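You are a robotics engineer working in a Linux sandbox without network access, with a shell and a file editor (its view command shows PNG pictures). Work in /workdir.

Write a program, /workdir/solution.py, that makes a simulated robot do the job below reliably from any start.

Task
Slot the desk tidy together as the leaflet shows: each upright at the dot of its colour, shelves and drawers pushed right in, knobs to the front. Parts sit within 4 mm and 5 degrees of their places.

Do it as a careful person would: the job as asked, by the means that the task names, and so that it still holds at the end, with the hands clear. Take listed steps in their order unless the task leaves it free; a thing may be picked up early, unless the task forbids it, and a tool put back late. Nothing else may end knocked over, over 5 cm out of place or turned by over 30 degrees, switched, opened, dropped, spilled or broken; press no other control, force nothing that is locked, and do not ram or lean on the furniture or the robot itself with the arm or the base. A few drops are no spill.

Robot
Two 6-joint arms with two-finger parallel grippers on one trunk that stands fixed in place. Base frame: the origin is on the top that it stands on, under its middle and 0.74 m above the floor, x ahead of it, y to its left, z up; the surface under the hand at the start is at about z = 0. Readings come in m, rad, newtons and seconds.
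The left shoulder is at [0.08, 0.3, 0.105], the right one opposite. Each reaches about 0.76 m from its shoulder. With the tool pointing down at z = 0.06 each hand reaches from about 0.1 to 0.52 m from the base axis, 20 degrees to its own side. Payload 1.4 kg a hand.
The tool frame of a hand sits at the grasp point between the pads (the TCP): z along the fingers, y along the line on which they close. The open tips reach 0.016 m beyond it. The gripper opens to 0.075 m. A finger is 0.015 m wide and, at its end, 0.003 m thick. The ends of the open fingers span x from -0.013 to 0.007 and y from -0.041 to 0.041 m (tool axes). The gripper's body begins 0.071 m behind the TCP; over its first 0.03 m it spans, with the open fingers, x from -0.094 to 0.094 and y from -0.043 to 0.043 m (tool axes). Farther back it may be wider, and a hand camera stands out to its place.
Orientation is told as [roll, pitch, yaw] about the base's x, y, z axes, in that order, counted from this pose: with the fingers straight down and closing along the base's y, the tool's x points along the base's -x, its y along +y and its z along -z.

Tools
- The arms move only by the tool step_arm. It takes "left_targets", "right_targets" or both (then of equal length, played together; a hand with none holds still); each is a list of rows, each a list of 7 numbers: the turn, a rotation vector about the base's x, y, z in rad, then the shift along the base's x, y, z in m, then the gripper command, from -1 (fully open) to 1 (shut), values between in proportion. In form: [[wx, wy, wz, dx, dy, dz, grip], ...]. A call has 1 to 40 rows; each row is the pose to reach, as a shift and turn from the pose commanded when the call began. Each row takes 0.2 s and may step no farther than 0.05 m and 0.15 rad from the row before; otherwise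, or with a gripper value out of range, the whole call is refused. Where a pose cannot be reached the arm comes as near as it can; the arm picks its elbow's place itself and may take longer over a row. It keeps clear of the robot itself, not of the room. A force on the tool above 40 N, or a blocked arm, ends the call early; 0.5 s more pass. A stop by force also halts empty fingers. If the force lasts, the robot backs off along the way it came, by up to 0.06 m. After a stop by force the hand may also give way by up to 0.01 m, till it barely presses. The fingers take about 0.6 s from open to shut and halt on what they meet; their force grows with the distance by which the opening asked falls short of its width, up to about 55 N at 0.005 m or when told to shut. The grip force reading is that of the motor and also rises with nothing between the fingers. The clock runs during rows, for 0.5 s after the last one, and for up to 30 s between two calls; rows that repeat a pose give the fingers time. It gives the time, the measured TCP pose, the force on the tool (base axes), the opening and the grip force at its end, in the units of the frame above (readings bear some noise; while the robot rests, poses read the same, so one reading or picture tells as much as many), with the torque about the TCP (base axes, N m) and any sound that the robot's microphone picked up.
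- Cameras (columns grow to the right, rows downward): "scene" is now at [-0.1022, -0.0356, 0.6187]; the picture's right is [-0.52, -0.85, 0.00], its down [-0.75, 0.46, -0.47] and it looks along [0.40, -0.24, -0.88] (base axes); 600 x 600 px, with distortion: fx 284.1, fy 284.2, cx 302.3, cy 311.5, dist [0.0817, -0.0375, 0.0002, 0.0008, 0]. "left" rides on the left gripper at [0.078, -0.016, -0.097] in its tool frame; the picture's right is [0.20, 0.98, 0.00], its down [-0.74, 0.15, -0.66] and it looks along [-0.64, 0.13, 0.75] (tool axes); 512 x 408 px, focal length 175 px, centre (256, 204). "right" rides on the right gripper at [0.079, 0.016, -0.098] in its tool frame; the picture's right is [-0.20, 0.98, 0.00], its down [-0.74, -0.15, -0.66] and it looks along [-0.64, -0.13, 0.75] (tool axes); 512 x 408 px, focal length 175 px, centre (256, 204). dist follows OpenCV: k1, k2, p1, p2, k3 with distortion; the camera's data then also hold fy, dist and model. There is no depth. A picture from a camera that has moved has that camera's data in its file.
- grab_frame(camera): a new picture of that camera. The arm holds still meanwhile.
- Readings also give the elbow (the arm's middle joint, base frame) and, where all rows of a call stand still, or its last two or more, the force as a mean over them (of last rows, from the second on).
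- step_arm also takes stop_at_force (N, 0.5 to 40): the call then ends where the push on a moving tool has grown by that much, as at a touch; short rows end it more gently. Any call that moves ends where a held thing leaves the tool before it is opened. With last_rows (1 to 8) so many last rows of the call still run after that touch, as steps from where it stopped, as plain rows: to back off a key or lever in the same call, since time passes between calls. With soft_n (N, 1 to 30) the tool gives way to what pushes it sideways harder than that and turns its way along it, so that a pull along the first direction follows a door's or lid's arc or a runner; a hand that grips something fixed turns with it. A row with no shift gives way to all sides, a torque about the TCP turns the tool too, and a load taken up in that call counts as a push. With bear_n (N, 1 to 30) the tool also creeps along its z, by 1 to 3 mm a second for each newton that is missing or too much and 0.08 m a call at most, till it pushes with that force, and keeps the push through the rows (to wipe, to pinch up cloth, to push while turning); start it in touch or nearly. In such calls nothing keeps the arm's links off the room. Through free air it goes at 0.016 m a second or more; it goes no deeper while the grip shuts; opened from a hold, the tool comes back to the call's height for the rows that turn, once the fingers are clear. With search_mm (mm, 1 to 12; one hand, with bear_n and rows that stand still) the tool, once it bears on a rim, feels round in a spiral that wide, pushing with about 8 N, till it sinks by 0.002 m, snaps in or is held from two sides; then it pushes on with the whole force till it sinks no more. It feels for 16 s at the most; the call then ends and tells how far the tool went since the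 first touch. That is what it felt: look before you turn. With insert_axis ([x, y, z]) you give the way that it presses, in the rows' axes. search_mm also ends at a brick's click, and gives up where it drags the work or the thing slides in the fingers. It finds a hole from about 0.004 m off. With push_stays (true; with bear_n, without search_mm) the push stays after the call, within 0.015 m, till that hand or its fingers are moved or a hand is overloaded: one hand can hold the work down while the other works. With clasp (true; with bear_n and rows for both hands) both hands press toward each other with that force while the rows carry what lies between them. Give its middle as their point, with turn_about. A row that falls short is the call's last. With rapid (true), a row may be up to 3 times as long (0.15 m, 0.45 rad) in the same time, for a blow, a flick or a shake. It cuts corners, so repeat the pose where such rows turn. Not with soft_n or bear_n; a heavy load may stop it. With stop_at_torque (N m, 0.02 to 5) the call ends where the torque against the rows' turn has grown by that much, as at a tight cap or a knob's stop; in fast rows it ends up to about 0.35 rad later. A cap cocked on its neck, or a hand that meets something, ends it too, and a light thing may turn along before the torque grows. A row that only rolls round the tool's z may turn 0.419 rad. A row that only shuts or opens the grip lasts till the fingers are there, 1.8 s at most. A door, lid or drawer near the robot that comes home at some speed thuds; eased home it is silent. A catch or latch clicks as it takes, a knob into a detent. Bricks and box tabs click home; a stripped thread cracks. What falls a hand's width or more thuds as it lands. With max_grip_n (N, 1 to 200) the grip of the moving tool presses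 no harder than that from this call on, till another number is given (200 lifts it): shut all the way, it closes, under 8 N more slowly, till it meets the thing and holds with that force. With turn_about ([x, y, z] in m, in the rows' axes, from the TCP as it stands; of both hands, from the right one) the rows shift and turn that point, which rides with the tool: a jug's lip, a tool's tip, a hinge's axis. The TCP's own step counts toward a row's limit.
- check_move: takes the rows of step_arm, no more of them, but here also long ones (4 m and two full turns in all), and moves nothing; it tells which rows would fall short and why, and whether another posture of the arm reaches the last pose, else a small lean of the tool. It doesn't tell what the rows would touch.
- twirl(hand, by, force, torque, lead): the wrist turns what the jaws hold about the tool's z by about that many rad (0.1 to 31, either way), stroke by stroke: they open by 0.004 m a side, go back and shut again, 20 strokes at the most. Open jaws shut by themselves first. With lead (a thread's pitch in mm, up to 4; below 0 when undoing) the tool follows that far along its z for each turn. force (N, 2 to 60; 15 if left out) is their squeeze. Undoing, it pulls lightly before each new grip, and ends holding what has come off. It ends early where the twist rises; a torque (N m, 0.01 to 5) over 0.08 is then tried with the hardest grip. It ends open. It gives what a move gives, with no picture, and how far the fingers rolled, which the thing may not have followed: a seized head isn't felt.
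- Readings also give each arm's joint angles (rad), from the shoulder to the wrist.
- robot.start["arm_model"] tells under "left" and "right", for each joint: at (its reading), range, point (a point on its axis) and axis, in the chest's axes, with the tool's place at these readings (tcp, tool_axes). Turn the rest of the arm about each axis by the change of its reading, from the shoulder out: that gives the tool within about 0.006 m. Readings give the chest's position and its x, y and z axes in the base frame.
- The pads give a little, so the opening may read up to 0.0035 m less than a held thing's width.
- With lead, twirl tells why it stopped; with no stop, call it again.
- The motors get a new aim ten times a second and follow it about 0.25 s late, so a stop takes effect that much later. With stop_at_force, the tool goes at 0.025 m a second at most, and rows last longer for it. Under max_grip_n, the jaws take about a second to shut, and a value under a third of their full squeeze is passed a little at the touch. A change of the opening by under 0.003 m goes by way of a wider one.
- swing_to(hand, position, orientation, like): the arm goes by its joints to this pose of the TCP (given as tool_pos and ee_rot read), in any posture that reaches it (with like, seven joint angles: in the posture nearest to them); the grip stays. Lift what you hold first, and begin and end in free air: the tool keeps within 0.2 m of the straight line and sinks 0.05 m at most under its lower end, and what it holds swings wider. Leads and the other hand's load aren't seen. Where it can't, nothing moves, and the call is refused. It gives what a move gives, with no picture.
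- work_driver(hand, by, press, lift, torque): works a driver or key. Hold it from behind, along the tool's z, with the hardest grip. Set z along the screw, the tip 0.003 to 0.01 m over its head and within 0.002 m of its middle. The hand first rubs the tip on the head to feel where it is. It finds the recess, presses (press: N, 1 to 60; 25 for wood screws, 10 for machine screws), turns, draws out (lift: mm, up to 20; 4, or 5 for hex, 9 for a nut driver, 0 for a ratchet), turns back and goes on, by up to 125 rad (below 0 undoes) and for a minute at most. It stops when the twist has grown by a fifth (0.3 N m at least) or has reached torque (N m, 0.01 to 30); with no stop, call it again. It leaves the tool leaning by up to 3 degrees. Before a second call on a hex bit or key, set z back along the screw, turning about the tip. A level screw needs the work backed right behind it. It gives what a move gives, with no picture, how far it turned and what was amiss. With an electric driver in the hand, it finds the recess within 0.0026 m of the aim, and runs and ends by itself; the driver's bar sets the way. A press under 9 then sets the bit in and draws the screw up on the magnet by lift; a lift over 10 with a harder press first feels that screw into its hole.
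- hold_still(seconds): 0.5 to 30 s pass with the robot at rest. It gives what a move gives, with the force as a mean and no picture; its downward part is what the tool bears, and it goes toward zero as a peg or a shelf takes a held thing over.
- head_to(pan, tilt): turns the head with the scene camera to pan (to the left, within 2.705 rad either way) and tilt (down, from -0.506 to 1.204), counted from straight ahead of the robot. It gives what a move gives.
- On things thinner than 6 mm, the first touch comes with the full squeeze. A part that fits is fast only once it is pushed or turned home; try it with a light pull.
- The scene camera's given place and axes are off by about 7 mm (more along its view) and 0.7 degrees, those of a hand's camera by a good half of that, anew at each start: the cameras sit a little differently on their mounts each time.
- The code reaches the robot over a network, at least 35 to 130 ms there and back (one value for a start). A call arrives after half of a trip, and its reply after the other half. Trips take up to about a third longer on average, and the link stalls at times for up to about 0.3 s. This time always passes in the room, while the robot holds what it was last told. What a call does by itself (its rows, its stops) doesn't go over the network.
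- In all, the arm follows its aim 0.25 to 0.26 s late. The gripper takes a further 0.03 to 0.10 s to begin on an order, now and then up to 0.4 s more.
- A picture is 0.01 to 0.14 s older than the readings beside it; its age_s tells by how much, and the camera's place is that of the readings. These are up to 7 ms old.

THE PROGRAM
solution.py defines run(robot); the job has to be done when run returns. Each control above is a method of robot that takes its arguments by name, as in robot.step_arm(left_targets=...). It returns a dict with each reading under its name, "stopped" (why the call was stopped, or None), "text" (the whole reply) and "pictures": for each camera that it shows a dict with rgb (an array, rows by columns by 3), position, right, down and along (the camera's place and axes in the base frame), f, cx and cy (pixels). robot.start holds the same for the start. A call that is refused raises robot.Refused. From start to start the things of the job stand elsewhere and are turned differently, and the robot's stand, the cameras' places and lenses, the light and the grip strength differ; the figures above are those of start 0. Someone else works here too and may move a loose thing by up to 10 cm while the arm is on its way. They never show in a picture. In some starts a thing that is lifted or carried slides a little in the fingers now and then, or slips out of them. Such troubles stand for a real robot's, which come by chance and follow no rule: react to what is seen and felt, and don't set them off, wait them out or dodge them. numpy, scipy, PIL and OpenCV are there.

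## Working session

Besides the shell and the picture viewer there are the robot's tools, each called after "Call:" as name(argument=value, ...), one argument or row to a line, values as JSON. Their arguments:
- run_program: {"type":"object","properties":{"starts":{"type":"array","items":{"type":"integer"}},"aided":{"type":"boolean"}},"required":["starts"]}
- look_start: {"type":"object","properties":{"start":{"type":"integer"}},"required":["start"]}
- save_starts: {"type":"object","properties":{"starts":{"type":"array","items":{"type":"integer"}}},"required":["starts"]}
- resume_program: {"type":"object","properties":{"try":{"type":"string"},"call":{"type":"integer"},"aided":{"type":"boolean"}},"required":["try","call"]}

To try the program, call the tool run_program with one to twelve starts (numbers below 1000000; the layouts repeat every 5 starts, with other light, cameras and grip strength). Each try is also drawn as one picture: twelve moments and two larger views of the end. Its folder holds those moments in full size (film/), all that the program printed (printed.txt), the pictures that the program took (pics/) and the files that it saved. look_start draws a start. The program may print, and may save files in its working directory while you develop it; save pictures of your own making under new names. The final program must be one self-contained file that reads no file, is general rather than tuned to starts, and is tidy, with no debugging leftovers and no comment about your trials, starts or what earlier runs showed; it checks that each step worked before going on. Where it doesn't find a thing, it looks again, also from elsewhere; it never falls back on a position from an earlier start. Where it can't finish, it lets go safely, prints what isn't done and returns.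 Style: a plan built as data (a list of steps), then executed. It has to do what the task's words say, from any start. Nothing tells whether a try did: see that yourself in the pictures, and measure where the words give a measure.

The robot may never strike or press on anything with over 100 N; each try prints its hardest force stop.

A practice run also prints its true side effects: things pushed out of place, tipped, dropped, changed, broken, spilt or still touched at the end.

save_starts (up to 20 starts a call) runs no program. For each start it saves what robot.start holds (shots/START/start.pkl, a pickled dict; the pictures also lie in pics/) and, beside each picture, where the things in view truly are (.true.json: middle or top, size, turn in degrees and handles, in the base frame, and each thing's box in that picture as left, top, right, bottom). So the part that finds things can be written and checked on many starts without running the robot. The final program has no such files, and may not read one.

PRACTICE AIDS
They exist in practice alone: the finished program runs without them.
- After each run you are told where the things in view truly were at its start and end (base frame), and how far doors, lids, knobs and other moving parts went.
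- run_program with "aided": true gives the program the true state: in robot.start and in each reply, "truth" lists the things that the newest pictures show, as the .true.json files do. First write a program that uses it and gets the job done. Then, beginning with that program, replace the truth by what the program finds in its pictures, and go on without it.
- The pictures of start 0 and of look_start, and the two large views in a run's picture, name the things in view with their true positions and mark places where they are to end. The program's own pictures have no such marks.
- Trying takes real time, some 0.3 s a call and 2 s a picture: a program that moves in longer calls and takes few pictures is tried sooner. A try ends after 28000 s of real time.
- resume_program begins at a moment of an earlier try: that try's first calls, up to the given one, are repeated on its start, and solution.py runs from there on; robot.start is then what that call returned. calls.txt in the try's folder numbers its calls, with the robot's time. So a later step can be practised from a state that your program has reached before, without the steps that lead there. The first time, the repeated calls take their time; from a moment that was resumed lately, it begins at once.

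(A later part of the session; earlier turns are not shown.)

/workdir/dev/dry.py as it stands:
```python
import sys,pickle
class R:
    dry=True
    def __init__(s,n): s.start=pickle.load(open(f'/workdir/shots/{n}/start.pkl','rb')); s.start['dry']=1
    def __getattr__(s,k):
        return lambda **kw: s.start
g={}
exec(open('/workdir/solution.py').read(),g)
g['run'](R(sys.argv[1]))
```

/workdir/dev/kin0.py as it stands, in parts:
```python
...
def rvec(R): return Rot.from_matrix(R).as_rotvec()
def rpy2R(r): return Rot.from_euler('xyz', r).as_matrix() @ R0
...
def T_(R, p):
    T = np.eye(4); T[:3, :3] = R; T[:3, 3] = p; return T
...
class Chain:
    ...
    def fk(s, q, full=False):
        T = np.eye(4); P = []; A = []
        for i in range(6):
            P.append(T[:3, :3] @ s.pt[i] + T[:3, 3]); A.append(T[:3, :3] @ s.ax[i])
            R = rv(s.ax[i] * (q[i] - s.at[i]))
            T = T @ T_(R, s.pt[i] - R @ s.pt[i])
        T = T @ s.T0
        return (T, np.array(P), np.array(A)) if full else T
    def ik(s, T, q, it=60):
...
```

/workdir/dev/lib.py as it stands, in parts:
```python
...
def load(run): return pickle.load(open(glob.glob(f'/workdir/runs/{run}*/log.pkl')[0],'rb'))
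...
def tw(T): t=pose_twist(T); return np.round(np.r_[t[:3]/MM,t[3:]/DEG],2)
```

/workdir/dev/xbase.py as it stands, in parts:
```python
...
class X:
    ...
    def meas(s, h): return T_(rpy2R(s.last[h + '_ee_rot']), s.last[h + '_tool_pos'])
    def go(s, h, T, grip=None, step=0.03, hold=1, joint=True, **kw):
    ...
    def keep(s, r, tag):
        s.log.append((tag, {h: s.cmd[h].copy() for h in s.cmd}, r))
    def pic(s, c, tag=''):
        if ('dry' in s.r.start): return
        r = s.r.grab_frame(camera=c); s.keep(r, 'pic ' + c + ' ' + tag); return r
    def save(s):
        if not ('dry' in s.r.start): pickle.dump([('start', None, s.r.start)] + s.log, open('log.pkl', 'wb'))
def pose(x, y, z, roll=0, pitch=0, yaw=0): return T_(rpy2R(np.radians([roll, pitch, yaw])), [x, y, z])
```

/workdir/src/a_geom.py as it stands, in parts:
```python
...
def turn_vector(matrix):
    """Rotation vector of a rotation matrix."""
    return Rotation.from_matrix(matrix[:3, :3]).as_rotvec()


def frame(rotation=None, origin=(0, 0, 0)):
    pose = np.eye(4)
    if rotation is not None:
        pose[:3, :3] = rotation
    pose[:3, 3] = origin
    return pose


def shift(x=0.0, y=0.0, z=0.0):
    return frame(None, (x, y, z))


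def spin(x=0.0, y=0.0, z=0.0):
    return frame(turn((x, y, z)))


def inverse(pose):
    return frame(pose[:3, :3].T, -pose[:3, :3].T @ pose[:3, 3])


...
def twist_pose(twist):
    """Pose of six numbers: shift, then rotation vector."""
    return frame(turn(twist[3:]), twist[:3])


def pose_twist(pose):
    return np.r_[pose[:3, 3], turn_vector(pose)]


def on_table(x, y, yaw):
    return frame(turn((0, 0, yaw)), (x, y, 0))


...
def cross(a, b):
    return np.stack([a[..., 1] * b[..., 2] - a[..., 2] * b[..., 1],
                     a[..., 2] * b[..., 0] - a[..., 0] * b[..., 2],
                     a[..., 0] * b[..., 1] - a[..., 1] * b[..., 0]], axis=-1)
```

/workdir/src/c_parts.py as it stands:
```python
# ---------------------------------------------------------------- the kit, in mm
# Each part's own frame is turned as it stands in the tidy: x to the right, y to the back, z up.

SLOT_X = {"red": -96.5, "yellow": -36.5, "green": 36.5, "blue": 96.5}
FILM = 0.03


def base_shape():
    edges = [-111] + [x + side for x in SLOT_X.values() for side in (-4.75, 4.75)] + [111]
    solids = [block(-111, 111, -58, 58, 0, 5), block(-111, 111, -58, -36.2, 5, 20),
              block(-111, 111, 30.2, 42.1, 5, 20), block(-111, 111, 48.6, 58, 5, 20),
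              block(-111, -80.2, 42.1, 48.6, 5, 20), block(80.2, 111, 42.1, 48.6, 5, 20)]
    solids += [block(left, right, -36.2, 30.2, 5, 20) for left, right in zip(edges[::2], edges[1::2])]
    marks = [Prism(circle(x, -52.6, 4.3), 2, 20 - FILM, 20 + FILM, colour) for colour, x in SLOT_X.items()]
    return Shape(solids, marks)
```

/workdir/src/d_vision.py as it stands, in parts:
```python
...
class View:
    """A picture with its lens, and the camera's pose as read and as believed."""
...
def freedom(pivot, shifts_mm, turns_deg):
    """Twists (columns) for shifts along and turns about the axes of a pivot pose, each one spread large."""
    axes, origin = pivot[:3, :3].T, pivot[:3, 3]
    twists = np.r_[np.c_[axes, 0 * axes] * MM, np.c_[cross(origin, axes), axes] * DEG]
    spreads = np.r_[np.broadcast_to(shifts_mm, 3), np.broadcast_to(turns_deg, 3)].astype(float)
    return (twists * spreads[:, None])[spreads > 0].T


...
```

Call:
run_program(
  starts=[3],
  aided=true,
)

```text
start 3: the program ran to its end; ended at 139 s after 132 calls; force stops 0; side effects: none; picture: runs/007_start3/film.png
truly, at the start (base frame, m): desk tidy base middle [0.247, 0.114, 0.01], turned -91.0 degrees; red-dot upright middle [0.227, -0.102, 0.077], turned -73.0 degrees; yellow-dot upright middle [0.249, -0.175, 0.077], turned -73.0 degrees; green-dot upright middle [0.216, -0.065, 0.077], turned -73.0 degrees; blue-dot upright middle [0.238, -0.138, 0.077], turned -73.0 degrees; back board middle [0.457, 0.387, 0.065], turned -90.0 degrees; panda rail middle [0.421, 0.387, 0.039], turned -90.0 degrees; lemon panel middle [0.385, 0.387, 0.042], turned -90.0 degrees; small shelf board middle [0.203, 0.491, 0.017], turned -77.0 degrees; small shelf board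 middle [0.223, 0.405, 0.017], turned -77.0 degrees; small shelf board middle [0.244, 0.32, 0.017], turned -77.0 degrees; pink mini drawer middle [0.22, -0.269, 0.018], turned -87.0 degrees; green mini drawer middle [0.197, -0.368, 0.018], turned -118.0 degrees; purple mini drawer middle [0.405, -0.18, 0.018], turned -102.0 degrees; long board holder middle [0.421, 0.387, 0.01], turned -90.0 degrees; shelf rest middle [0.223, 0.405, 0.007], turned -77.0 degrees
truly, at the end (base frame, m): desk tidy base middle [0.247, 0.114, 0.01], turned -91.0 degrees; red-dot upright middle [0.227, -0.102, 0.077], turned -73.0 degrees; green-dot upright middle [0.216, -0.065, 0.077], turned -73.0 degrees; blue-dot upright middle [0.238, -0.138, 0.077], turned -73.0 degrees; back board middle [0.457, 0.387, 0.065], turned -90.0 degrees; panda rail middle [0.421, 0.387, 0.039], turned -90.0 degrees; lemon panel middle [0.385, 0.387, 0.042], turned -90.0 degrees; small shelf board middle [0.203, 0.491, 0.017], turned -77.0 degrees; small shelf board middle [0.223, 0.405, 0.017], turned -77.0 degrees; small shelf board middle [0.244, 0.32, 0.017], turned -77.0 degrees; green mini drawer middle [0.197, -0.368, 0.018], turned -118.0 degrees; purple mini drawer middle [0.405, -0.18, 0.018], turned -102.0 degrees; shelf rest middle [0.223, 0.405, 0.007], turned -77.0 degrees; long board holder middle [0.421, 0.387, 0.01], turned -90.0 degrees; short board holder middle [0.235, -0.119, 0.01], turned -73.0 degrees; desk tidy leaflet middle [0.625, 0.098, 0.133], turned -80.0 degrees
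 81.9
right go [0.32 0.1  0.22] err mm [-1.   1.   4.9] deg [ 1.08 -0.26  0.88] F [-2.2, -5.5, -4.2] op 0.0749 None t 85.7
right go [0.234 0.169 0.126] err mm [ 4.5 -4.5  1.7] deg [-0.52 -0.85  0.5 ] F [1.1, 2.3, 1.1] op 0.0749 None t 87.7
right go [0.226 0.122 0.147] err mm [ 3.6 -1.4 -3.2] deg [-0.34 -0.2  -1.66] F [-1.5, -3.8, -2.2] op 0.0749 None t 90.2
right go [0.232 0.127 0.14 ] err mm [-0.1 -1.3  4.5] deg [1.03 0.7  0.79] F [-1.5, -4.7, -1.8] op 0.0749 None t 93.8
right go [0.276 0.15  0.14 ] err mm [ 1.  -0.5 -9.5] deg [-1.85  0.7  -1.35] F [1.5, 5.1, 1.6] op 0.0749 None t 96.1
right go [0.217 0.115 0.108] err mm [-0.1 -2.3  3.5] deg [1.01 0.48 0.84] F [-1.1, -5.1, -1.8] op 0.0749 None t 98.2
right go [0.227 0.188 0.11 ] err mm [ 1.5 -8.   4.3] deg [-0.73  0.14 -1.32] F [-2.7, -5.4, -2.7] op 0.0749 None t 100.3
right go [0.203 0.083 0.13 ] err mm [ 1.4  6.3 -5.2] deg [-0.22 -0.27 -0.88] F [2.4, 3.5, 1.4] op 0.0749 None t 103.5
right go [0.233 0.139 0.191] err mm [-1.7 -1.3  2.6] deg [ 0.77 -1.06  1.53] F [-3.9, -4.3, -2.9] op 0.0749 None t 107.6
right go [0.213 0.104 0.123] err mm [-1.5 -0.6 -8.4] deg [-1.29  1.74  0.83] F [2.0, 3.6, 1.0] op 0.0749 None t 109.3
right go [0.228 0.07  0.1  ] err mm [-0.8 -3.6 -5.8] deg [-1.42  1.4  -2.16] F [-0.7, 3.1, 2.1] op 0.0749 None t 113.1
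right go [0.322 0.082 0.116] err mm [1.7 1.  4.4] deg [ 1.36 -1.23 -0.77] F [-2.9, -4.4, -2.0] op 0.0749 None t 114.8
right go [0.269 0.099 0.175] err mm [  1.7   0.9 -16.9] deg [-1.86  0.1   1.25] F [-1.4, -0.4, -0.9] op 0.0749 None t 118.2
right go [0.269 0.098 0.135] err mm [-3.9  1.3 -5.9] deg [-1.11  1.35  1.56] F [2.8, 4.4, 1.6] op 0.0749 None t 120.1
right go [0.248 0.114 0.112] err mm [-1.5 -0.4  3.7] deg [ 1.41  0.7  -1.28] F [-1.2, -5.8, -2.9] op 0.0749 None t 124.7
right go [0.212 0.079 0.188] err mm [ 1.2 -1.4 -4.4] deg [-1.95 -0.31 -0.53] F [2.5, 3.8, 2.5] op 0.0749 None t 126.8
right go [0.249 0.109 0.115] err mm [-0.8 -0.   2.7] deg [ 0.85 -1.1   1.43] F [-2.1, -2.7, -1.1] op 0.0749 None t 129.4
right go [0.207 0.075 0.157] err mm [-0.6  0.2 -4.8] deg [-1.19  1.82 -0.67] F [0.8, 2.7, 1.0] op 0.0749 None t 131.9
right go [0.29  0.155 0.132] err mm [-3.1 -0.4  4.7] deg [ 0.33 -0.9   1.32] F [-2.7, -4.8, -2.2] op 0.0749 None t 135.3
right go [0.202 0.149 0.12 ] err mm [ 4.1 -3.  -8.3] deg [-1.86  0.79 -1.38] F [1.1, 4.1, 0.3] op 0.0749 None t 137.0
right go [0.238 0.149 0.159] err mm [1.6 2.6 5.2] deg [1.92 0.33 0.55] F [-1.6, -6.2, -3.2] op 0.0749 None t 138.6
```

```bash
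cd /workdir/dev; sed -i 's/block(-111, 111, -58, 58, 0, 5), block(-111, 111, -58, -36.2, 5, 20)/block(-111, 111, -58, 58, 0, 5), block(-111, 111, -58, -36.2, 5, 20)/' ../src/c_parts.py; cat > t2.py <<'EOF'
from lib import *
import kin0
L=load('007'); B=base_shape(); S=L[0][2]
TB=on_table(0.247,0.114,-91*DEG); D=[]
ch={h:kin0.Chain(S['arm_model'][h],np.array(S['chest position'])) for h in HANDS}
for i,(tag,c,r) in enumerate(L):
    if tag.startswith('pic'):
        h=tag.split()[1]; g=L[i-1][2]
        v=View(r['pictures'][h])
        f=Fit(v,[(B,TB)],freedom(v.pose,7,3),reach=30)
        v.pose=inverse(f.motion)@v.pose
        E=v.pose@inverse(v.read)
        q=np.array(g[h+'_joint angles'])[kin0.J]; qc=ch[h].ik(c[h],q)[0]
        D.append(dict(h=h,tag=tag,q=q,qc=qc,read=v.read,true=v.pose,ok=f.quality,T=kin0.T_(kin0.rpy2R(g[h+'_ee_rot']),g[h+'_tool_pos']),F=g[h+'_contact_force']))
        if 'rand' in tag: print(h[0],round(f.quality,2),((v.pose[:3,3]-v.read[:3,3])/MM).round(1),(turn_vector(E)/DEG).round(1),'q-qc',((q-qc)*1000).round(0))
pickle.dump((S,D),open('d007.pkl','wb'))
EOF
python3 t2.py
```

```text
l 0.93 [-10.4  -0.7   1.8] [ 1.  -0.   0.2] q-qc [-12.  11. -16.  22. -19.  18.]
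l 0.92 [-9.  2.  3.] [ 1.2 -0.6 -0.2] q-qc [ 15.   5.  20. -14.  29.  19.]
l 0.87 [-3.6 -6.4  1.9] [ 0.9 -0.1 -0.7] q-qc [-14. -10.  12. -15. -18. -29.]
l 0.87 [-5.1 -3.9  3.4] [ 1.3 -0.  -0.1] q-qc [  6.   1. -12.  20.  19.  21.]
l 0.82 [-9.1 -2.   2.1] [ 1.  -0.7  0.1] q-qc [-13. -12.  17. -11. -16.  15.]
l 0.87 [-9.1  1.   5.4] [ 1.1 -0.6  0.1] q-qc [ -1. -19.  28. -19.  24.  23.]
l 0.88 [-8.4 -0.   2.4] [ 1.8 -0.4 -0.8] q-qc [ -9.  21. -20.  20. -18. -29.]
l 0.8 [-6.1  6.   4.9] [ 1.1 -0.6 -0. ] q-qc [ 10. -19.  23. -11.  22.  25.]
l 0.8 [-6.3  4.9  3.7] [ 0.7 -0.4 -0.5] q-qc [-16.  10.  -9.  -7. -23. -19.]
l 0.79 [-5.8  0.6  4.2] [ 0.6 -1.  -0.5] q-qc [ -8. -17.  20. -12. -16. -21.]
l 0.87 [-8.6  0.5  4.2] [ 1.4 -0.4 -0.6] q-qc [  8.  10. -17.  24.  12. -18.]
l 0.83 [-6.1 -3.   2.8] [ 1.1 -0.8 -0.6] q-qc [ -7. -15.  21. -16.   1. -19.]
l 0.87 [-8.7 -5.4  2.2] [ 0.7 -0.2 -0.6] q-qc [ 10.  18. -25.  -2. -20.  -6.]
l 0.91 [-7.8  7.1  3.4] [ 1.5 -0.8  0.4] q-qc [-10.   7. -16.  20.  14.  18.]
l 0.87 [-1.7 -7.1  0. ] [ 0.7 -0.5 -0.6] q-qc [ -8. -11.  16. -11. -14. -24.]
l 0.89 [-9.1  4.2  2.5] [ 1.4 -1.  -0.1] q-qc [ 14.  12. -18.  20.  17.  25.]
l 0.89 [-2.7  7.4  4.7] [ 1.1 -1.1 -0. ] q-qc [ 11.  -6.   8. -12.  24.  28.]
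l 0.91 [-6.3  7.8  1.9] [ 1.1 -1.1 -0.4] q-qc [ -8.  18. -19.  16. -22. -24.]
l 0.88 [-5.6  6.8  2.9] [ 1.2 -0.9 -0.6] q-qc [-12.  -3. -16.  16. -24. -28.]
l 0.89 [-8.3  6.2  3.2] [ 1.1 -0.4  0.2] q-qc [  7.  -4.  12. -12.  31.  24.]
l 0.88 [-8.5 -2.   2.5] [ 1.1 -0.4 -0.6] q-qc [-11.  -4.  11. -12. -19. -28.]
l 0.87 [-8.6 -2.1  2.3] [ 1.3 -0.5 -0.3] q-qc [ -8.  -8.  22.  -7. -18. -12.]
r 0.85 [ 2.  -7.5 -6.3] [-2.5  0.5  0.1] q-qc [ -7.  -5.  -5.  12.  10. -20.]
r 0.88 [ 3.8 -7.  -3.7] [-2.1  0.3 -0.5] q-qc [ -6.  -2.  15. -12.  13.  19.]
r 0.89 [ 0.  -5.3 -7. ] [-2.2  1.1 -0. ] q-qc [ -7. -25.  24. -19. -20. -20.]
r 0.84 [-0.5 -5.7 -6.3] [-2.6  1.  -0.1] q-qc [  1.  27. -15.  19.  17.  19.]
r 0.85 [ 0.8 -4.9 -4.9] [-1.8  1.1 -0. ] q-qc [ -8. -25.  30. -19. -16. -20.]
r 0.88 [ 2.5 -7.3 -6.5] [-2.4  0.6 -0.4] q-qc [ -7. -19.  11.  22.   9.  15.]
r 0.88 [ 3.4 -6.3 -3.4] [-2.  -0.  -0.3] q-qc [  4.  26. -17. -10.   9.  19.]
r 0.8 [-1.  -3.1 -4.9] [-2.   0.9  0.5] q-qc [  2. -20.  24. -19.   0. -25.]
r 0.88 [-1.  -6.1 -7.7] [-2.5  1.5  0.1] q-qc [ -7.  24.  -9.  10. -26. -18.]
r 0.9 [ 4.6 -9.5 -4.1] [-2.2  0.4 -0.3] q-qc [ -3.  20. -17.  36.   8.  36.]
r 0.73 [ 4.  -5.6 -2.2] [-1.3  0.1 -0.2] q-qc [  1. -31.  39. -40.  12.  12.]
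r 0.86 [-1.6 -4.5 -4.2] [-1.9  0.5  0.5] q-qc [  5.  32.   6.  -6.  15. -22.]
r 0.81 [-1.9 -4.3 -4.5] [-1.9  1.3  0.7] q-qc [  5.  32. -28.  31. -13. -20.]
r 0.82 [ 4.7 -5.9 -2.6] [-1.8  0.1 -0.6] q-qc [ -4. -18.  12.  -8. -17.  21.]
r 0.81 [ 3.5 -5.9 -2.4] [-1.8 -0.  -0.1] q-qc [  4.  22. -22.  26.  24.   7.]
r 0.89 [ 1.9 -6.1 -2.1] [-1.7  0.6  0.3] q-qc [  5. -18.  17. -14.   6. -21.]
r 0.88 [ 3.6 -7.4 -2.1] [-2.1  0.7 -0.1] q-qc [ -8.  29. -26.  30. -21.  13.]
r 0.83 [-2.2 -5.5 -7.1] [-2.2  0.8  0.5] q-qc [  6. -23.  21. -15.   2. -19.]
r 0.87 [ 1.2 -8.  -8.1] [-2.9  0.7 -0.2] q-qc [ -8.  24. -16.  28.   6.  14.]
r 0.84 [ 1.6 -5.  -6.5] [-1.7  0.7 -0. ] q-qc [ -8. -24.  24. -32. -21. -11.]
```

```bash
cd /workdir/dev; cat > t3.py <<'EOF'
from lib import *
import kin0
from scipy.optimize import least_squares
S,D=pickle.load(open('d007.pkl','rb'))
ch={h:kin0.Chain(S['arm_model'][h],np.array(S['chest position'])) for h in HANDS}
for h in HANDS:
    Dh=[d for d in D if d['h']==h]
    M=[inverse(d['T'])@d['read'] for d in Dh]
    M0=M[0]@twist_pose(np.mean([pose_twist(inverse(M[0])@m) for m in M],0))
    print(h,'mount scatter',np.std([tw(inverse(M0)@m) for m in M],0)); print(M0[:3].round(5).tolist())
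    Mq=[inverse(ch[h].fk(d['q']))@d['read'] for d in Dh]
    print(' via q',np.mean([tw(inverse(M0)@m) for m in Mq],0),np.std([tw(inverse(M0)@m) for m in Mq],0))
    for d in Dh:
        d['qr'],e=ch[h].ik(d['read']@inverse(M0),d['q'])
    print(' q noise',np.std([d['qr']-d['q'] for d in Dh],0)*1000,np.mean([d['qr']-d['q'] for d in Dh],0)*1000)
    Dr=[d for d in Dh if 'rand' in d['tag']]
    def grav(q):
        T,P,A=ch[h].fk(q,True)
        c=[(P[1]+P[2])/2,(P[2]+P[3])/2,P[4],P[5]*.6+T[:3,3]*.4]; m=[1.2,1.0,0.45,0.9]; j=[1,2,3,5]
        return np.array([sum(A[i]@np.cross(ci-P[i],[0,0,-9.8*mi]) for ci,mi,ji in zip(c,m,j) if ji>=i) for i in range(6)])
    for d in Dh: d['g']=grav(d['qr'])
    def res(p,use,Ds):
        r=[]
        for d in Ds:
            q=d['qr']+p[:6]*DEG
            if use&1: q=q+p[15:21]*DEG*d['g']
            if use&2: q=q+p[21:27]*DEG*np.sign(d['qc']-d['qr'])
            C=ch[h].fk(q)@M0@twist_pose(p[6:12]*np.r_[MM,MM,MM,DEG,DEG,DEG])
            W=shift(.247+p[12]*MM,.114+p[13]*MM)@spin(z=p[14]*DEG)@shift(-.247,-.114)
            piv=frame(None,[.247,.114,.02])
            r.append(pose_twist(inverse(piv)@C@inverse(W@d['true'])@piv)/np.r_[MM,MM,MM,DEG,DEG,DEG]*[1,1,1,3,3,3])
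        return np.array(r)
    pri=np.r_[[2]*6,[5]*3,[1]*3,.4,.4,.3,[1]*6,[1]*6]
    for use in (0,1,2,3):
        o=least_squares(lambda p:np.r_[res(p,use,Dr).ravel()/0.4,p/pri],np.zeros(27))
        p=o.x; print(' use',use,'rms',np.sqrt((res(p,use,Dr)**2).mean(0))/[1,1,1,3,3,3],'\n    off',p[:6].round(2),'mount',p[6:12].round(2),'base',p[12:15].round(2),'\n    comp',p[15:21].round(2),'back',p[21:].round(2))
    if h=='left':
        print('steps: qc-qc0 | q-q0 | qtrue-q  (mrad)')
        St=[d for d in Dh if 'step' in d['tag']]
        for d in St:
            W=shift(.247+p[12]*MM,.114+p[13]*MM)@spin(z=p[14]*DEG)@shift(-.247,-.114)
            qt=ch[h].ik(W@d['true']@inverse(M0@twist_pose(p[6:12]*np.r_[MM,MM,MM,DEG,DEG,DEG])),d['q'])[0]
            print(((d['qc']-St[0]['qc'])*1000).round(0),((d['qr']-St[0]['qc'])*1000).round(1),((qt-d['qr']-p[:6]*DEG-p[15:21]*DEG*d['g'])*1000).round(1),d['F'])
EOF
python3 t3.py
```

```text
left mount scatter [0.519 0.252 0.419 0.125 0.21  0.127]
[[0.20335, -0.73837, -0.64301, 0.07831], [0.97911, 0.15312, 0.1338, -0.01652], [-0.00034, -0.65678, 0.75408, -0.09814]]
 via q [ 0.065  0.008 -0.027 -0.012  0.005  0.008] [0.471 0.246 0.446 0.127 0.23  0.123]
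 q noise [1.133 1.42  1.013 2.376 2.598 3.925] [ 0.109  0.582 -0.681  0.335  0.072  0.028]
 use 0 rms [1.134 0.939 0.756 0.315 0.275 0.325] 
    off [ 0.48 -0.03  1.44 -1.13  0.7   0.05] mount [ -3.85   4.28 -10.64   0.14   0.11   0.55] base [-0.36  0.36 -0.19] 
    comp [0. 0. 0. 0. 0. 0.] back [0. 0. 0. 0. 0. 0.]
 use 1 rms [0.746 0.829 0.737 0.23  0.211 0.317] 
    off [ 0.36 -0.23  0.56 -0.26  0.61  0.01] mount [-4.15 -0.35 -7.14  0.08  0.13  0.63] base [-0.28  0.32 -0.14] 
    comp [-0.    0.03 -0.07  0.96  1.31 -0.23] back [0. 0. 0. 0. 0. 0.]
 use 2 rms [1.017 0.659 0.701 0.196 0.255 0.191] 
    off [ 0.45 -0.05  0.58 -0.19  0.73 -0.09] mount [-3.91  1.28 -8.19  0.09  0.03  0.54] base [-0.04  0.15 -0.35] 
    comp [ 0.  0.  0.  0. -0. -0.] back [-0.1   0.02  0.01 -0.22 -0.17 -0.27]
 use 3 rms [0.626 0.682 0.702 0.196 0.218 0.189] 
    off [ 0.37 -0.28  0.03  0.11  0.65 -0.06] mount [-4.13 -1.09 -6.43  0.07  0.08  0.6 ] base [-0.1   0.19 -0.25] 
    comp [-0.    0.05 -0.01  0.72  0.89 -0.29] back [-0.09  0.03  0.02 -0.12 -0.14 -0.27]
steps: qc-qc0 | q-q0 | qtrue-q  (mrad)
[0. 0. 0. 0. 0. 0.] [ -1.2 -12.2  13.9  -7.1   0.5 -13.2] [ 3.  -5.1  3.4 -7.2  0.4  0.6] [-2.5, 1.8, -2.7]
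[ 4.  6.  6. 10. 10. 10.] [ 1.4 -5.3 14.8  2.2  2.7 -2.2] [-0.5 -9.1  2.6 -8.6 -2.7  0.6] [-2.6, 1.3, -1.2]
[ 8. 12. 12. 20. 20. 20.] [ 3.5 -4.1 15.3  4.1  5.9  0.4] [-1.7 -3.2  1.  -4.6 -3.2  2. ] [-0.5, 0.6, -0.8]
[12. 18. 18. 30. 30. 30.] [ 4.5  3.2 14.5 17.5 11.8 10.6] [-3.2 -3.5  2.5 -8.  -3.8  0.8] [-0.7, 0.4, -0.2]
[16. 24. 24. 40. 40. 40.] [ 7.1  6.9 15.9 27.7 30.9 28.6] [-4.1 -3.4  1.4 -7.9 -4.8 -0. ] [0.3, 1.2, 0.7]
[20. 30. 30. 50. 50. 50.] [12.  21.9 15.7 37.  38.  34.5] [-5.4 -4.2  1.1 -6.7 -4.2  2.1] [1.0, 0.4, 1.4]
[16. 24. 24. 40. 40. 40.] [11.5 21.8 15.5 37.1 37.6 34.7] [-3.2 -3.4  1.8 -5.2 -1.5  3.6] [0.3, 0.6, 0.6]
[12. 18. 18. 30. 30. 30.] [10.6 21.4 15.5 35.8 35.8 34.2] [-2.3 -3.   2.  -4.   0.2  4.1] [0.7, 0.1, 1.0]
[ 8. 12. 12. 20. 20. 20.] [ 7.7 21.1 15.6 34.5 32.3 31.7] [ 1.3 -2.1  1.  -2.1  2.1  5.6] [0.1, 0.4, -0.6]
[ 4.  6.  6. 10. 10. 10.] [ 6.3 19.6 16.2 22.8 23.9 21.1] [ 2.9 -0.7  0.2  0.7  2.3  5.7] [-0.3, 0.2, -1.1]
[-0. -0.  0.  0.  0. -0.] [ 5.  19.8 14.2 12.5  9.9 14. ] [ 3.8 -1.4  2.3 -2.6  2.4  5.4] [-0.8, -0.2, -1.0]
[ -4.  -6.  -6. -10. -10. -10.] [ 4.8 15.2 11.8 -1.4  3.2  2. ] [ 3.5 -2.6  4.1 -2.2  3.9  5.2] [-0.8, -1.0, -1.3]
[ -8. -12. -12. -20. -20. -20.] [  0.2   2.6   9.5 -11.8  -9.8  -9.1] [4.1 0.8 3.1 0.2 2.8 5.5] [-0.2, -0.7, -0.9]
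[-12. -18. -18. -30. -30. -30.] [ -2.5   1.5  -8.  -14.7 -18.7 -16.6] [ 4.1 -2.8  4.3 -2.4  2.8  4.8] [-1.2, -0.5, -1.9]
[-16. -24. -24. -40. -40. -40.] [ -4.   -1.1  -8.5 -27.2 -23.6 -23.9] [ 3.4 -2.4  3.  -0.2  1.7  3.9] [-0.1, -0.2, -1.5]
[-20. -30. -30. -50. -50. -50.] [-12.2  -7.1 -17.7 -35.  -35.7 -36.5] [ 4.3 -2.6  4.1 -1.7  2.2  4.9] [0.0, -0.2, -1.1]
[-16. -24. -24. -40. -40. -40.] [-11.4  -8.  -18.5 -36.  -35.5 -36.4] [ 3.2 -3.2  3.2 -2.9  0.3  2.9] [-0.6, -0.1, -0.7]
[-12. -18. -18. -30. -30. -30.] [-11.1  -8.3 -18.1 -35.7 -33.9 -35.5] [ 2.7 -2.8  2.4 -3.  -1.4  2. ] [0.7, -0.5, 0.7]
[ -8. -12. -12. -20. -20. -20.] [-10.   -8.5 -16.9 -31.8 -32.7 -35.5] [ 1.5 -2.8  1.5 -4.8 -2.5  1.9] [0.9, -0.2, -0.4]
[ -4.  -6.  -6. -10. -10. -10.] [ -7.5  -7.7 -17.8 -21.4 -26.6 -27.6] [-1.  -3.5  2.4 -6.1 -3.4  1.5] [0.5, -0.4, 0.7]
[ 0.  0. -0.  0.  0. -0.] [ -5.4  -7.1 -10.3  -8.2 -11.2 -11.8] [-3.  -4.1  3.3 -8.9 -4.2  1.1] [0.1, 0.8, 1.1]
right mount scatter [0.722 0.398 0.408 0.12  0.227 0.209]
[[-0.20283, -0.73836, -0.64318, 0.07853], [0.97921, -0.1537, -0.13236, 0.01632], [-0.00113, -0.65666, 0.75419, -0.09747]]
 via q [-0.07  -0.06   0.069 -0.007  0.006 -0.012] [0.617 0.325 0.5   0.14  0.2   0.192]
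 q noise [0.474 1.11  2.408 4.259 2.124 3.531] [-0.148  0.408 -0.491  0.388  0.395 -0.307]
 use 0 rms [0.996 1.127 0.847 0.288 0.292 0.281] 
    off [-0.6  -0.01  1.65  0.05 -0.21 -0.43] mount [-1.52 -0.45 -3.04  0.14 -0.53 -0.45] base [-0.51 -1.08 -0.26] 
    comp [0. 0. 0. 0. 0. 0.] back [0. 0. 0. 0. 0. 0.]
 use 1 rms [0.994 1.07  0.848 0.218 0.227 0.236] 
    off [-0.61 -0.13 -1.6   0.67 -0.21 -0.34] mount [-1.52 -2.28 -1.4   0.18 -0.54 -0.43] base [-0.36 -0.71 -0.29] 
    comp [-0.    0.02  0.49  0.04  0.55  3.74] back [0. 0. 0. 0. 0. 0.]
 use 2 rms [0.703 0.857 0.78  0.188 0.194 0.159] 
    off [-0.6   0.69  0.51  0.65 -0.26 -0.41] mount [-1.65 -0.89 -3.35  0.01 -0.48 -0.39] base [ 0.    0.14 -0.31] 
    comp [ 0. -0. -0. -0. -0. -0.] back [-0.15 -0.02  0.06 -0.11 -0.19 -0.2 ]
 use 3 rms [0.709 0.79  0.751 0.172 0.173 0.15 ] 
    off [-0.6   0.44 -1.77  0.99 -0.26 -0.36] mount [-1.59 -1.66 -2.52  0.06 -0.5  -0.39] base [-0.01  0.15 -0.34] 
    comp [ 0.    0.02  0.41 -0.22  0.35  1.41] back [-0.14 -0.02  0.03 -0.11 -0.18 -0.18]
```

```bash
cd /workdir/dev && cat >> xbase.py <<'EOF'
def play(x, h, qs, **kw):
    C = x.cmd[h]; Ts = [x.ch[h].fk(q) for q in qs]
    rows = [[float(v) for v in [*rvec(A[:3, :3] @ C[:3, :3].T), *(A[:3, 3] - C[:3, 3]), x.grip[h]]] for A in Ts]
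    x.last = x.r.step_arm(**{h + '_targets': rows}, **kw); x.cmd[h] = Ts[-1]; x.q[h] = np.array(qs[-1]); x.keep(x.last, 'play')
def qnow(x, h): return np.array(x.last[h + '_joint angles'])[J]
EOF
cat > x3.py <<'EOF'
def run(robot):
    x = X(robot); rng = np.random.default_rng(1)
    L, R = 'left', 'right'
    np.set_printoptions(precision=0, suppress=True, linewidth=150)
    x.go(L, pose(0.33, 0.25, 0.2, 0, -20, 0))
    x.go(L, pose(0.3, 0.15, 0.15, 0, -10, 0))
    for k in range(6):
        x.last = robot.hold_still(seconds=0.5 if k < 4 else 4); print('creep', x.last['t'], (qnow(x, L) - x.q[L]) * 1000)
    A = np.array([.016, .032, .032, .032, .032, .032])
    for name, amps, rep in [('slow', np.linspace(1, .25, 12), 2), ('fast', np.linspace(1.4, .3, 20), 1), ('slow3', np.linspace(1, .25, 12), 3)]:
        for k in range(6):
            T = pose(rng.uniform(.24, .33), rng.uniform(.08, .2), rng.uniform(.12, .17), 0, rng.uniform(-25, -10), rng.uniform(-30, 10))
            x.go(L, T); q = x.q[L].copy(); e0 = qnow(x, L) - q
            play(x, L, [q + A * a * (-1) ** i for i, a in enumerate(amps) for _ in range(rep)] + [q, q])
            print(name, e0 * 1000, (qnow(x, L) - q) * 1000, np.round((x.meas(L)[:3, 3] - T[:3, 3]) * 1000, 1).tolist())
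    q = x.q[L].copy()
    for sgn in (1, -1):
      for a in [.3, .5, .7, .8, .9, 1, 1.1, 1.2, 1.4]:
        play(x, L, [q + sgn * A * a, q]); print('pulse', sgn * a, (qnow(x, L) - q) * 1000)
    for sgn in (1, -1, 1):
      for a in np.arange(0, 1.3, .1):
        play(x, L, [q + sgn * A * a] * 3); print('ramp', round(sgn * a, 1), sgn * A * a * 1000, (qnow(x, L) - q) * 1000)
    np.set_printoptions(precision=3)
    x.go(L, pose(0.33, 0.13, 0.13, 0, 0, 0))
    for g in (-1, -.5, 0, .5, 1):
        x.go(L, x.cmd[L], grip=g, hold=4); x.pic(L, 'open')
    x.go(R, pose(0.38, -0.25, 0.2, 0, -30, 30))
    x.go(R, pose(0.35, 0.03, 0.14, 0, -45, 70))
    for g in (-1, 1):
        for yaw in (0, -45, -100, -140, 45):
            x.go(L, pose(0.37, 0.15, 0.1, 0, 0, yaw), grip=g); x.pic(R, 'grip')
    x.save()
EOF
cat kin0.py xbase.py x3.py > ../solution.py; python3 dry.py 3 | tail -12
```

```text
right ok [ 0.38 -0.25  0.2 ] [ 0.1  -0.06  1.62  1.1   1.36 -0.37] 6 minz 0.125
right ok [0.35 0.03 0.14] [ 0.76  0.15  1.75  0.51  1.25 -0.34] 11 minz 0.14
left ok [0.37 0.15 0.1 ] [0.4  0.44 1.39 1.32 1.57 0.4 ] 2 minz 0.1
left ok [0.37 0.15 0.1 ] [ 0.49  0.45  1.38  1.32  1.57 -0.3 ] 7 minz 0.1
left ok [0.37 0.15 0.1 ] [ 0.57  0.34  1.53  1.27  1.57 -1.18] 8 minz 0.1
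left ok [0.37 0.15 0.1 ] [ 0.57  0.22  1.68  1.24  1.57 -1.87] 6 minz 0.1
UNREACHABLE left [0.37 0.15 0.1 ] [ 0.39 -0.26  2.15  1.25  1.57 -2.03] 0.6302650214945082
left ok [0.37 0.15 0.1 ] [0.4  0.44 1.39 1.32 1.57 0.4 ] 19 minz 0.1
left ok [0.37 0.15 0.1 ] [ 0.49  0.45  1.38  1.32  1.57 -0.3 ] 7 minz 0.1
left ok [0.37 0.15 0.1 ] [ 0.57  0.34  1.53  1.27  1.57 -1.18] 8 minz 0.1
left ok [0.37 0.15 0.1 ] [ 0.57  0.22  1.68  1.24  1.57 -1.87] 6 minz 0.1
UNREACHABLE left [0.37 0.15 0.1 ] [ 0.39 -0.26  2.15  1.25  1.57 -2.03] 0.6302650214945082
```

Call:
run_program(
  starts=[3],
)

```text
start 3: the program crashed; ended at 19 s after 10 calls; force stops 0; side effects: none; picture: runs/008_start3/film.png
truly, at the start (base frame, m): desk tidy base middle [0.247, 0.114, 0.01], turned -91.0 degrees; red-dot upright middle [0.227, -0.102, 0.077], turned -73.0 degrees; yellow-dot upright middle [0.249, -0.175, 0.077], turned -73.0 degrees; green-dot upright middle [0.216, -0.065, 0.077], turned -73.0 degrees; blue-dot upright middle [0.238, -0.138, 0.077], turned -73.0 degrees; back board middle [0.457, 0.387, 0.065], turned -90.0 degrees; panda rail middle [0.421, 0.387, 0.039], turned -90.0 degrees; lemon panel middle [0.385, 0.387, 0.042], turned -90.0 degrees; small shelf board middle [0.203, 0.491, 0.017], turned -77.0 degrees; small shelf board middle [0.223, 0.405, 0.017], turned -77.0 degrees; small shelf board middle [0.244, 0.32, 0.017], turned -77.0 degrees; pink mini drawer middle [0.22, -0.269, 0.018], turned -87.0 degrees; green mini drawer middle [0.197, -0.368, 0.018], turned -118.0 degrees; purple mini drawer middle [0.405, -0.18, 0.018], turned -102.0 degrees; long board holder middle [0.421, 0.387, 0.01], turned -90.0 degrees; shelf rest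 middle [0.223, 0.405, 0.007], turned -77.0 degrees
truly, at the end (base frame, m): desk tidy base middle [0.247, 0.114, 0.01], turned -91.0 degrees; red-dot upright middle [0.227, -0.102, 0.077], turned -73.0 degrees; yellow-dot upright middle [0.249, -0.175, 0.077], turned -73.0 degrees; green-dot upright middle [0.216, -0.065, 0.077], turned -73.0 degrees; blue-dot upright middle [0.238, -0.138, 0.077], turned -73.0 degrees; back board middle [0.457, 0.387, 0.065], turned -90.0 degrees; panda rail middle [0.421, 0.387, 0.039], turned -90.0 degrees; lemon panel middle [0.385, 0.387, 0.042], turned -90.0 degrees; small shelf board middle [0.203, 0.491, 0.017], turned -77.0 degrees; small shelf board middle [0.223, 0.405, 0.017], turned -77.0 degrees; small shelf board middle [0.244, 0.32, 0.017], turned -77.0 degrees; pink mini drawer middle [0.22, -0.269, 0.018], turned -87.0 degrees; green mini drawer middle [0.197, -0.368, 0.018], turned -118.0 degrees; purple mini drawer middle [0.405, -0.18, 0.018], turned -102.0 degrees; shelf rest middle [0.223, 0.405, 0.007], turned -77.0 degrees; long board holder middle [0.421, 0.387, 0.01], turned -90.0 degrees
left go [0. 0. 0.] err mm [-1.  1.  2.] deg [-0.  1. -1.] F [1.6, 1.0, 1.9] op 0.0749 None t 1.8
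left go [0. 0. 0.] err mm [-1.  0.  7.] deg [-1. -0. -1.] F [0.7, 0.1, 1.2] op 0.0749 None t 3.4
creep 4.5 [ -5. -13. -14.  11. -13.  -9.]
creep 5.6 [ -5. -13. -14.  11. -11.  -9.]
creep 6.7 [ -5. -13. -14.  11. -11.  -9.]
creep 7.8 [ -5. -13. -12.  11. -11.  -9.]
creep 12.4 [ -3. -13. -12.  11. -11.  -9.]
creep 17.0 [ -3. -11. -10.  11. -11.  -9.]
left go [0. 0. 0.] err mm [ 0. -1. -0.] deg [1. 1. 1.] F [1.5, -0.5, 0.9] op 0.0749 None t 18.4
Traceback (most recent call last):
  File "solution.py", line 99, in run
    play(x, L, [q + A * a * (-1) ** i for i, a in enumerate(amps) for _ in range(rep)] + [q, q])
    ~~~~^^^^^^^^^^^^^^^^^^^^^^^^^^^^^^^^^^^^^^^^^^^^^^^^^^^^^^^^^^^^^^^^^^^^^^^^^^^^^^^^^^^^^^^^
  File "solution.py", line 84, in play
    x.last = x.r.step_arm(**{h + '_targets': rows}, **kw); x.cmd[h] = Ts[-1]; x.q[h] = np.array(qs[-1]); x.keep(x.last, 'play')
             ~~~~~~~~~~~~^^^^^^^^^^^^^^^^^^^^^^^^^^^^^^^^
Refused: row 3 steps farther than a row can; nothing moved
```

```bash
cd /workdir; grep -v " go " runs/008*/printed.txt | cut -c1-110
```

```text
creep 4.5 [ -5. -13. -14.  11. -13.  -9.]
creep 5.6 [ -5. -13. -14.  11. -11.  -9.]
creep 6.7 [ -5. -13. -14.  11. -11.  -9.]
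creep 7.8 [ -5. -13. -12.  11. -11.  -9.]
creep 12.4 [ -3. -13. -12.  11. -11.  -9.]
creep 17.0 [ -3. -11. -10.  11. -11.  -9.]
Traceback (most recent call last):
  File "solution.py", line 99, in run
    play(x, L, [q + A * a * (-1) ** i for i, a in enumerate(amps) for _ in range(rep)] + [q, q])
    ~~~~^^^^^^^^^^^^^^^^^^^^^^^^^^^^^^^^^^^^^^^^^^^^^^^^^^^^^^^^^^^^^^^^^^^^^^^^^^^^^^^^^^^^^^^^
  File "solution.py", line 84, in play
    x.last = x.r.step_arm(**{h + '_targets': rows}, **kw); x.cmd[h] = Ts[-1]; x.q[h] = np.array(qs[-1]); x.kee
             ~~~~~~~~~~~~^^^^^^^^^^^^^^^^^^^^^^^^^^^^^^^^
Refused: row 3 steps farther than a row can; nothing moved
```

```bash
cd /workdir/dev && sed -i 's/+ \[q, q\])/+ [q, q], rapid=True)/; s/for k in range(6):\n            x.last = robot.hold/XX/' x3.py && python3 - <<'EOF'
s=open('x3.py').read()
s=s.replace("""    for k in range(6):
        x.last = robot.hold_still(seconds=0.5 if k < 4 else 4); print('creep', x.last['t'], (qnow(x, L) - x.q[L]) * 1000)
""","")
s=s.replace("(0, -45, -100, -140, 45)","(25, -10, -45, -100, -140)").replace("* 3); print('ramp'","* 3, rapid=True); print('ramp'")
s=s.replace("x.go(L, pose(0.37, 0.15, 0.1, 0, 0, yaw), grip=g)","x.go(L, pose(0.37, 0.15, 0.1, 0, 0, yaw if g < 0 else -115 - yaw), grip=g)")
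open('x3.py','w').write(s)
EOF
cat kin0.py xbase.py x3.py > ../solution.py; python3 dry.py 3 | grep UNR
```

```text
(no output)
```

Call:
run_program(
  starts=[3],
  aided=true,
)

```text
start 3: the program ran to its end; ended at 245 s after 128 calls; force stops 0; side effects: none; picture: runs/009_start3/film.png
truly, at the start (base frame, m): desk tidy base middle [0.247, 0.114, 0.01], turned -91.0 degrees; red-dot upright middle [0.227, -0.102, 0.077], turned -73.0 degrees; yellow-dot upright middle [0.249, -0.175, 0.077], turned -73.0 degrees; green-dot upright middle [0.216, -0.065, 0.077], turned -73.0 degrees; blue-dot upright middle [0.238, -0.138, 0.077], turned -73.0 degrees; back board middle [0.457, 0.387, 0.065], turned -90.0 degrees; panda rail middle [0.421, 0.387, 0.039], turned -90.0 degrees; lemon panel middle [0.385, 0.387, 0.042], turned -90.0 degrees; small shelf board middle [0.203, 0.491, 0.017], turned -77.0 degrees; small shelf board middle [0.223, 0.405, 0.017], turned -77.0 degrees; small shelf board middle [0.244, 0.32, 0.017], turned -77.0 degrees; pink mini drawer middle [0.22, -0.269, 0.018], turned -87.0 degrees; green mini drawer middle [0.197, -0.368, 0.018], turned -118.0 degrees; purple mini drawer middle [0.405, -0.18, 0.018], turned -102.0 degrees; long board holder middle [0.421, 0.387, 0.01], turned -90.0 degrees; shelf rest middle [0.223, 0.405, 0.007], turned -77.0 degrees
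truly, at the end (base frame, m): desk tidy base middle [0.247, 0.114, 0.01], turned -91.0 degrees; red-dot upright middle [0.227, -0.102, 0.077], turned -73.0 degrees; yellow-dot upright middle [0.249, -0.175, 0.077], turned -73.0 degrees; green-dot upright middle [0.216, -0.065, 0.077], turned -73.0 degrees; blue-dot upright middle [0.238, -0.138, 0.077], turned -73.0 degrees; back board middle [0.457, 0.387, 0.065], turned -90.0 degrees; panda rail middle [0.421, 0.387, 0.039], turned -90.0 degrees; lemon panel middle [0.385, 0.387, 0.042], turned -90.0 degrees; small shelf board middle [0.203, 0.491, 0.017], turned -77.0 degrees; small shelf board middle [0.223, 0.405, 0.017], turned -77.0 degrees; small shelf board middle [0.244, 0.32, 0.017], turned -77.0 degrees; pink mini drawer middle [0.22, -0.269, 0.018], turned -87.0 degrees; green mini drawer middle [0.197, -0.368, 0.018], turned -118.0 degrees; purple mini drawer middle [0.405, -0.18, 0.018], turned -102.0 degrees; short board holder middle [0.235, -0.119, 0.01], turned -73.0 degrees; desk tidy leaflet middle [0.625, 0.098, 0.133], turned -80.0 degrees
] [0. 3. 2. 5. 5. 7.]
ramp 0.6 [10. 19. 19. 19. 19. 19.] [ 2.  6.  6.  6.  9. 13.]
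ramp 0.7 [11. 22. 22. 22. 22. 22.] [ 2. 10.  9. 12. 10. 13.]
ramp 0.8 [13. 26. 26. 26. 26. 26.] [ 5. 11. 16. 15. 14. 18.]
ramp 0.9 [14. 29. 29. 29. 29. 29.] [ 7. 17. 16. 19. 15. 20.]
ramp 1.0 [16. 32. 32. 32. 32. 32.] [ 7. 20. 18. 22. 17. 23.]
ramp 1.1 [18. 35. 35. 35. 35. 35.] [ 7. 22. 23. 24. 19. 23.]
ramp 1.2 [19. 38. 38. 38. 38. 38.] [ 9. 24. 27. 27. 22. 25.]
left go [0.33 0.13 0.13] err mm [-0.2  1.7 -1.1] deg [ 0.51 -0.87 -1.31] F [-2.5, 1.1, -1.4] op 0.0749 None t 209.8
left go [0.33 0.13 0.13] err mm [-1.3  1.7 -0.8] deg [ 0.51 -0.64 -1.2 ] F [-3.0, 1.1, -2.5] op 0.0749 None t 211.4
left go [0.33 0.13 0.13] err mm [-1.   1.5 -0.7] deg [ 0.39 -0.69 -1.09] F [-2.6, 1.0, -0.9] op 0.056 None t 213.4
left go [0.33 0.13 0.13] err mm [-0.9  1.4 -0.6] deg [ 0.39 -0.69 -1.09] F [-2.8, 1.0, -1.4] op 0.0381 None t 215.3
left go [0.33 0.13 0.13] err mm [-0.8  1.3 -0.5] deg [ 0.28 -0.69 -1.09] F [-1.8, 0.5, 0.5] op 0.0189 None t 217.2
left go [0.33 0.13 0.13] err mm [-0.7  1.3 -0.4] deg [ 0.34 -0.63 -1.03] F [-0.2, 0.5, -1.4] op 0.0 None t 219.1
right go [ 0.38 -0.25  0.2 ] err mm [-0.8 -4.  -0.8] deg [-0.36  1.15 -1.67] F [2.3, -0.4, 0.9] op 0.0749 None t 221.2
right go [0.35 0.03 0.14] err mm [ 1.  -5.1  9.8] deg [-0.09 -1.04 -0.43] F [0.4, 0.2, 2.2] op 0.0749 None t 224.3
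left go [0.37 0.15 0.1 ] err mm [-1.7  1.1  5.5] deg [ 0.47 -0.35 -1.11] F [-0.9, 0.7, 0.2] op 0.0749 None t 226.0
left go [0.37 0.15 0.1 ] err mm [-0.5  4.8  1.9] deg [ 0.25 -0.62  1.52] F [-2.8, 1.9, -1.6] op 0.0749 None t 227.9
left go [0.37 0.15 0.1 ] err mm [0.3 3.  2.1] deg [ 0.21 -0.6   1.69] F [-2.5, 1.8, -1.2] op 0.0749 None t 229.8
left go [0.37 0.15 0.1 ] err mm [ 1.4  3.4 -2.5] deg [0.79 0.57 1.68] F [2.6, -1.8, 1.3] op 0.0749 None t 232.3
left go [0.37 0.15 0.1 ] err mm [ 1.7  3.8 -1.7] deg [0.77 0.51 1.57] F [2.4, -0.6, 0.9] op 0.0749 None t 234.4
left go [0.37 0.15 0.1 ] err mm [ 1.9  2.8 -1.8] deg [0.81 0.46 1.  ] F [1.8, -0.5, 0.8] op 0.0 None t 236.0
left go [0.37 0.15 0.1 ] err mm [0.5 3.1 1.6] deg [-0.   -0.65 -0.71] F [-3.6, 1.9, -2.0] op 0.0 None t 237.9
left go [0.37 0.15 0.1 ] err mm [-1.1 -0.5  1.9] deg [ 0.08 -0.58 -1.68] F [-3.5, 1.0, -1.4] op 0.0 None t 239.8
left go [0.37 0.15 0.1 ] err mm [-2.5  0.6  1.9] deg [ 0.31 -0.38 -1.61] F [-3.7, 1.1, -1.3] op 0.0 None t 242.3
left go [0.37 0.15 0.1 ] err mm [ 0.3  0.3 -4. ] deg [ 0.86  1.02 -1.51] F [3.4, -1.7, -0.1] op 0.0 None t 244.4
```

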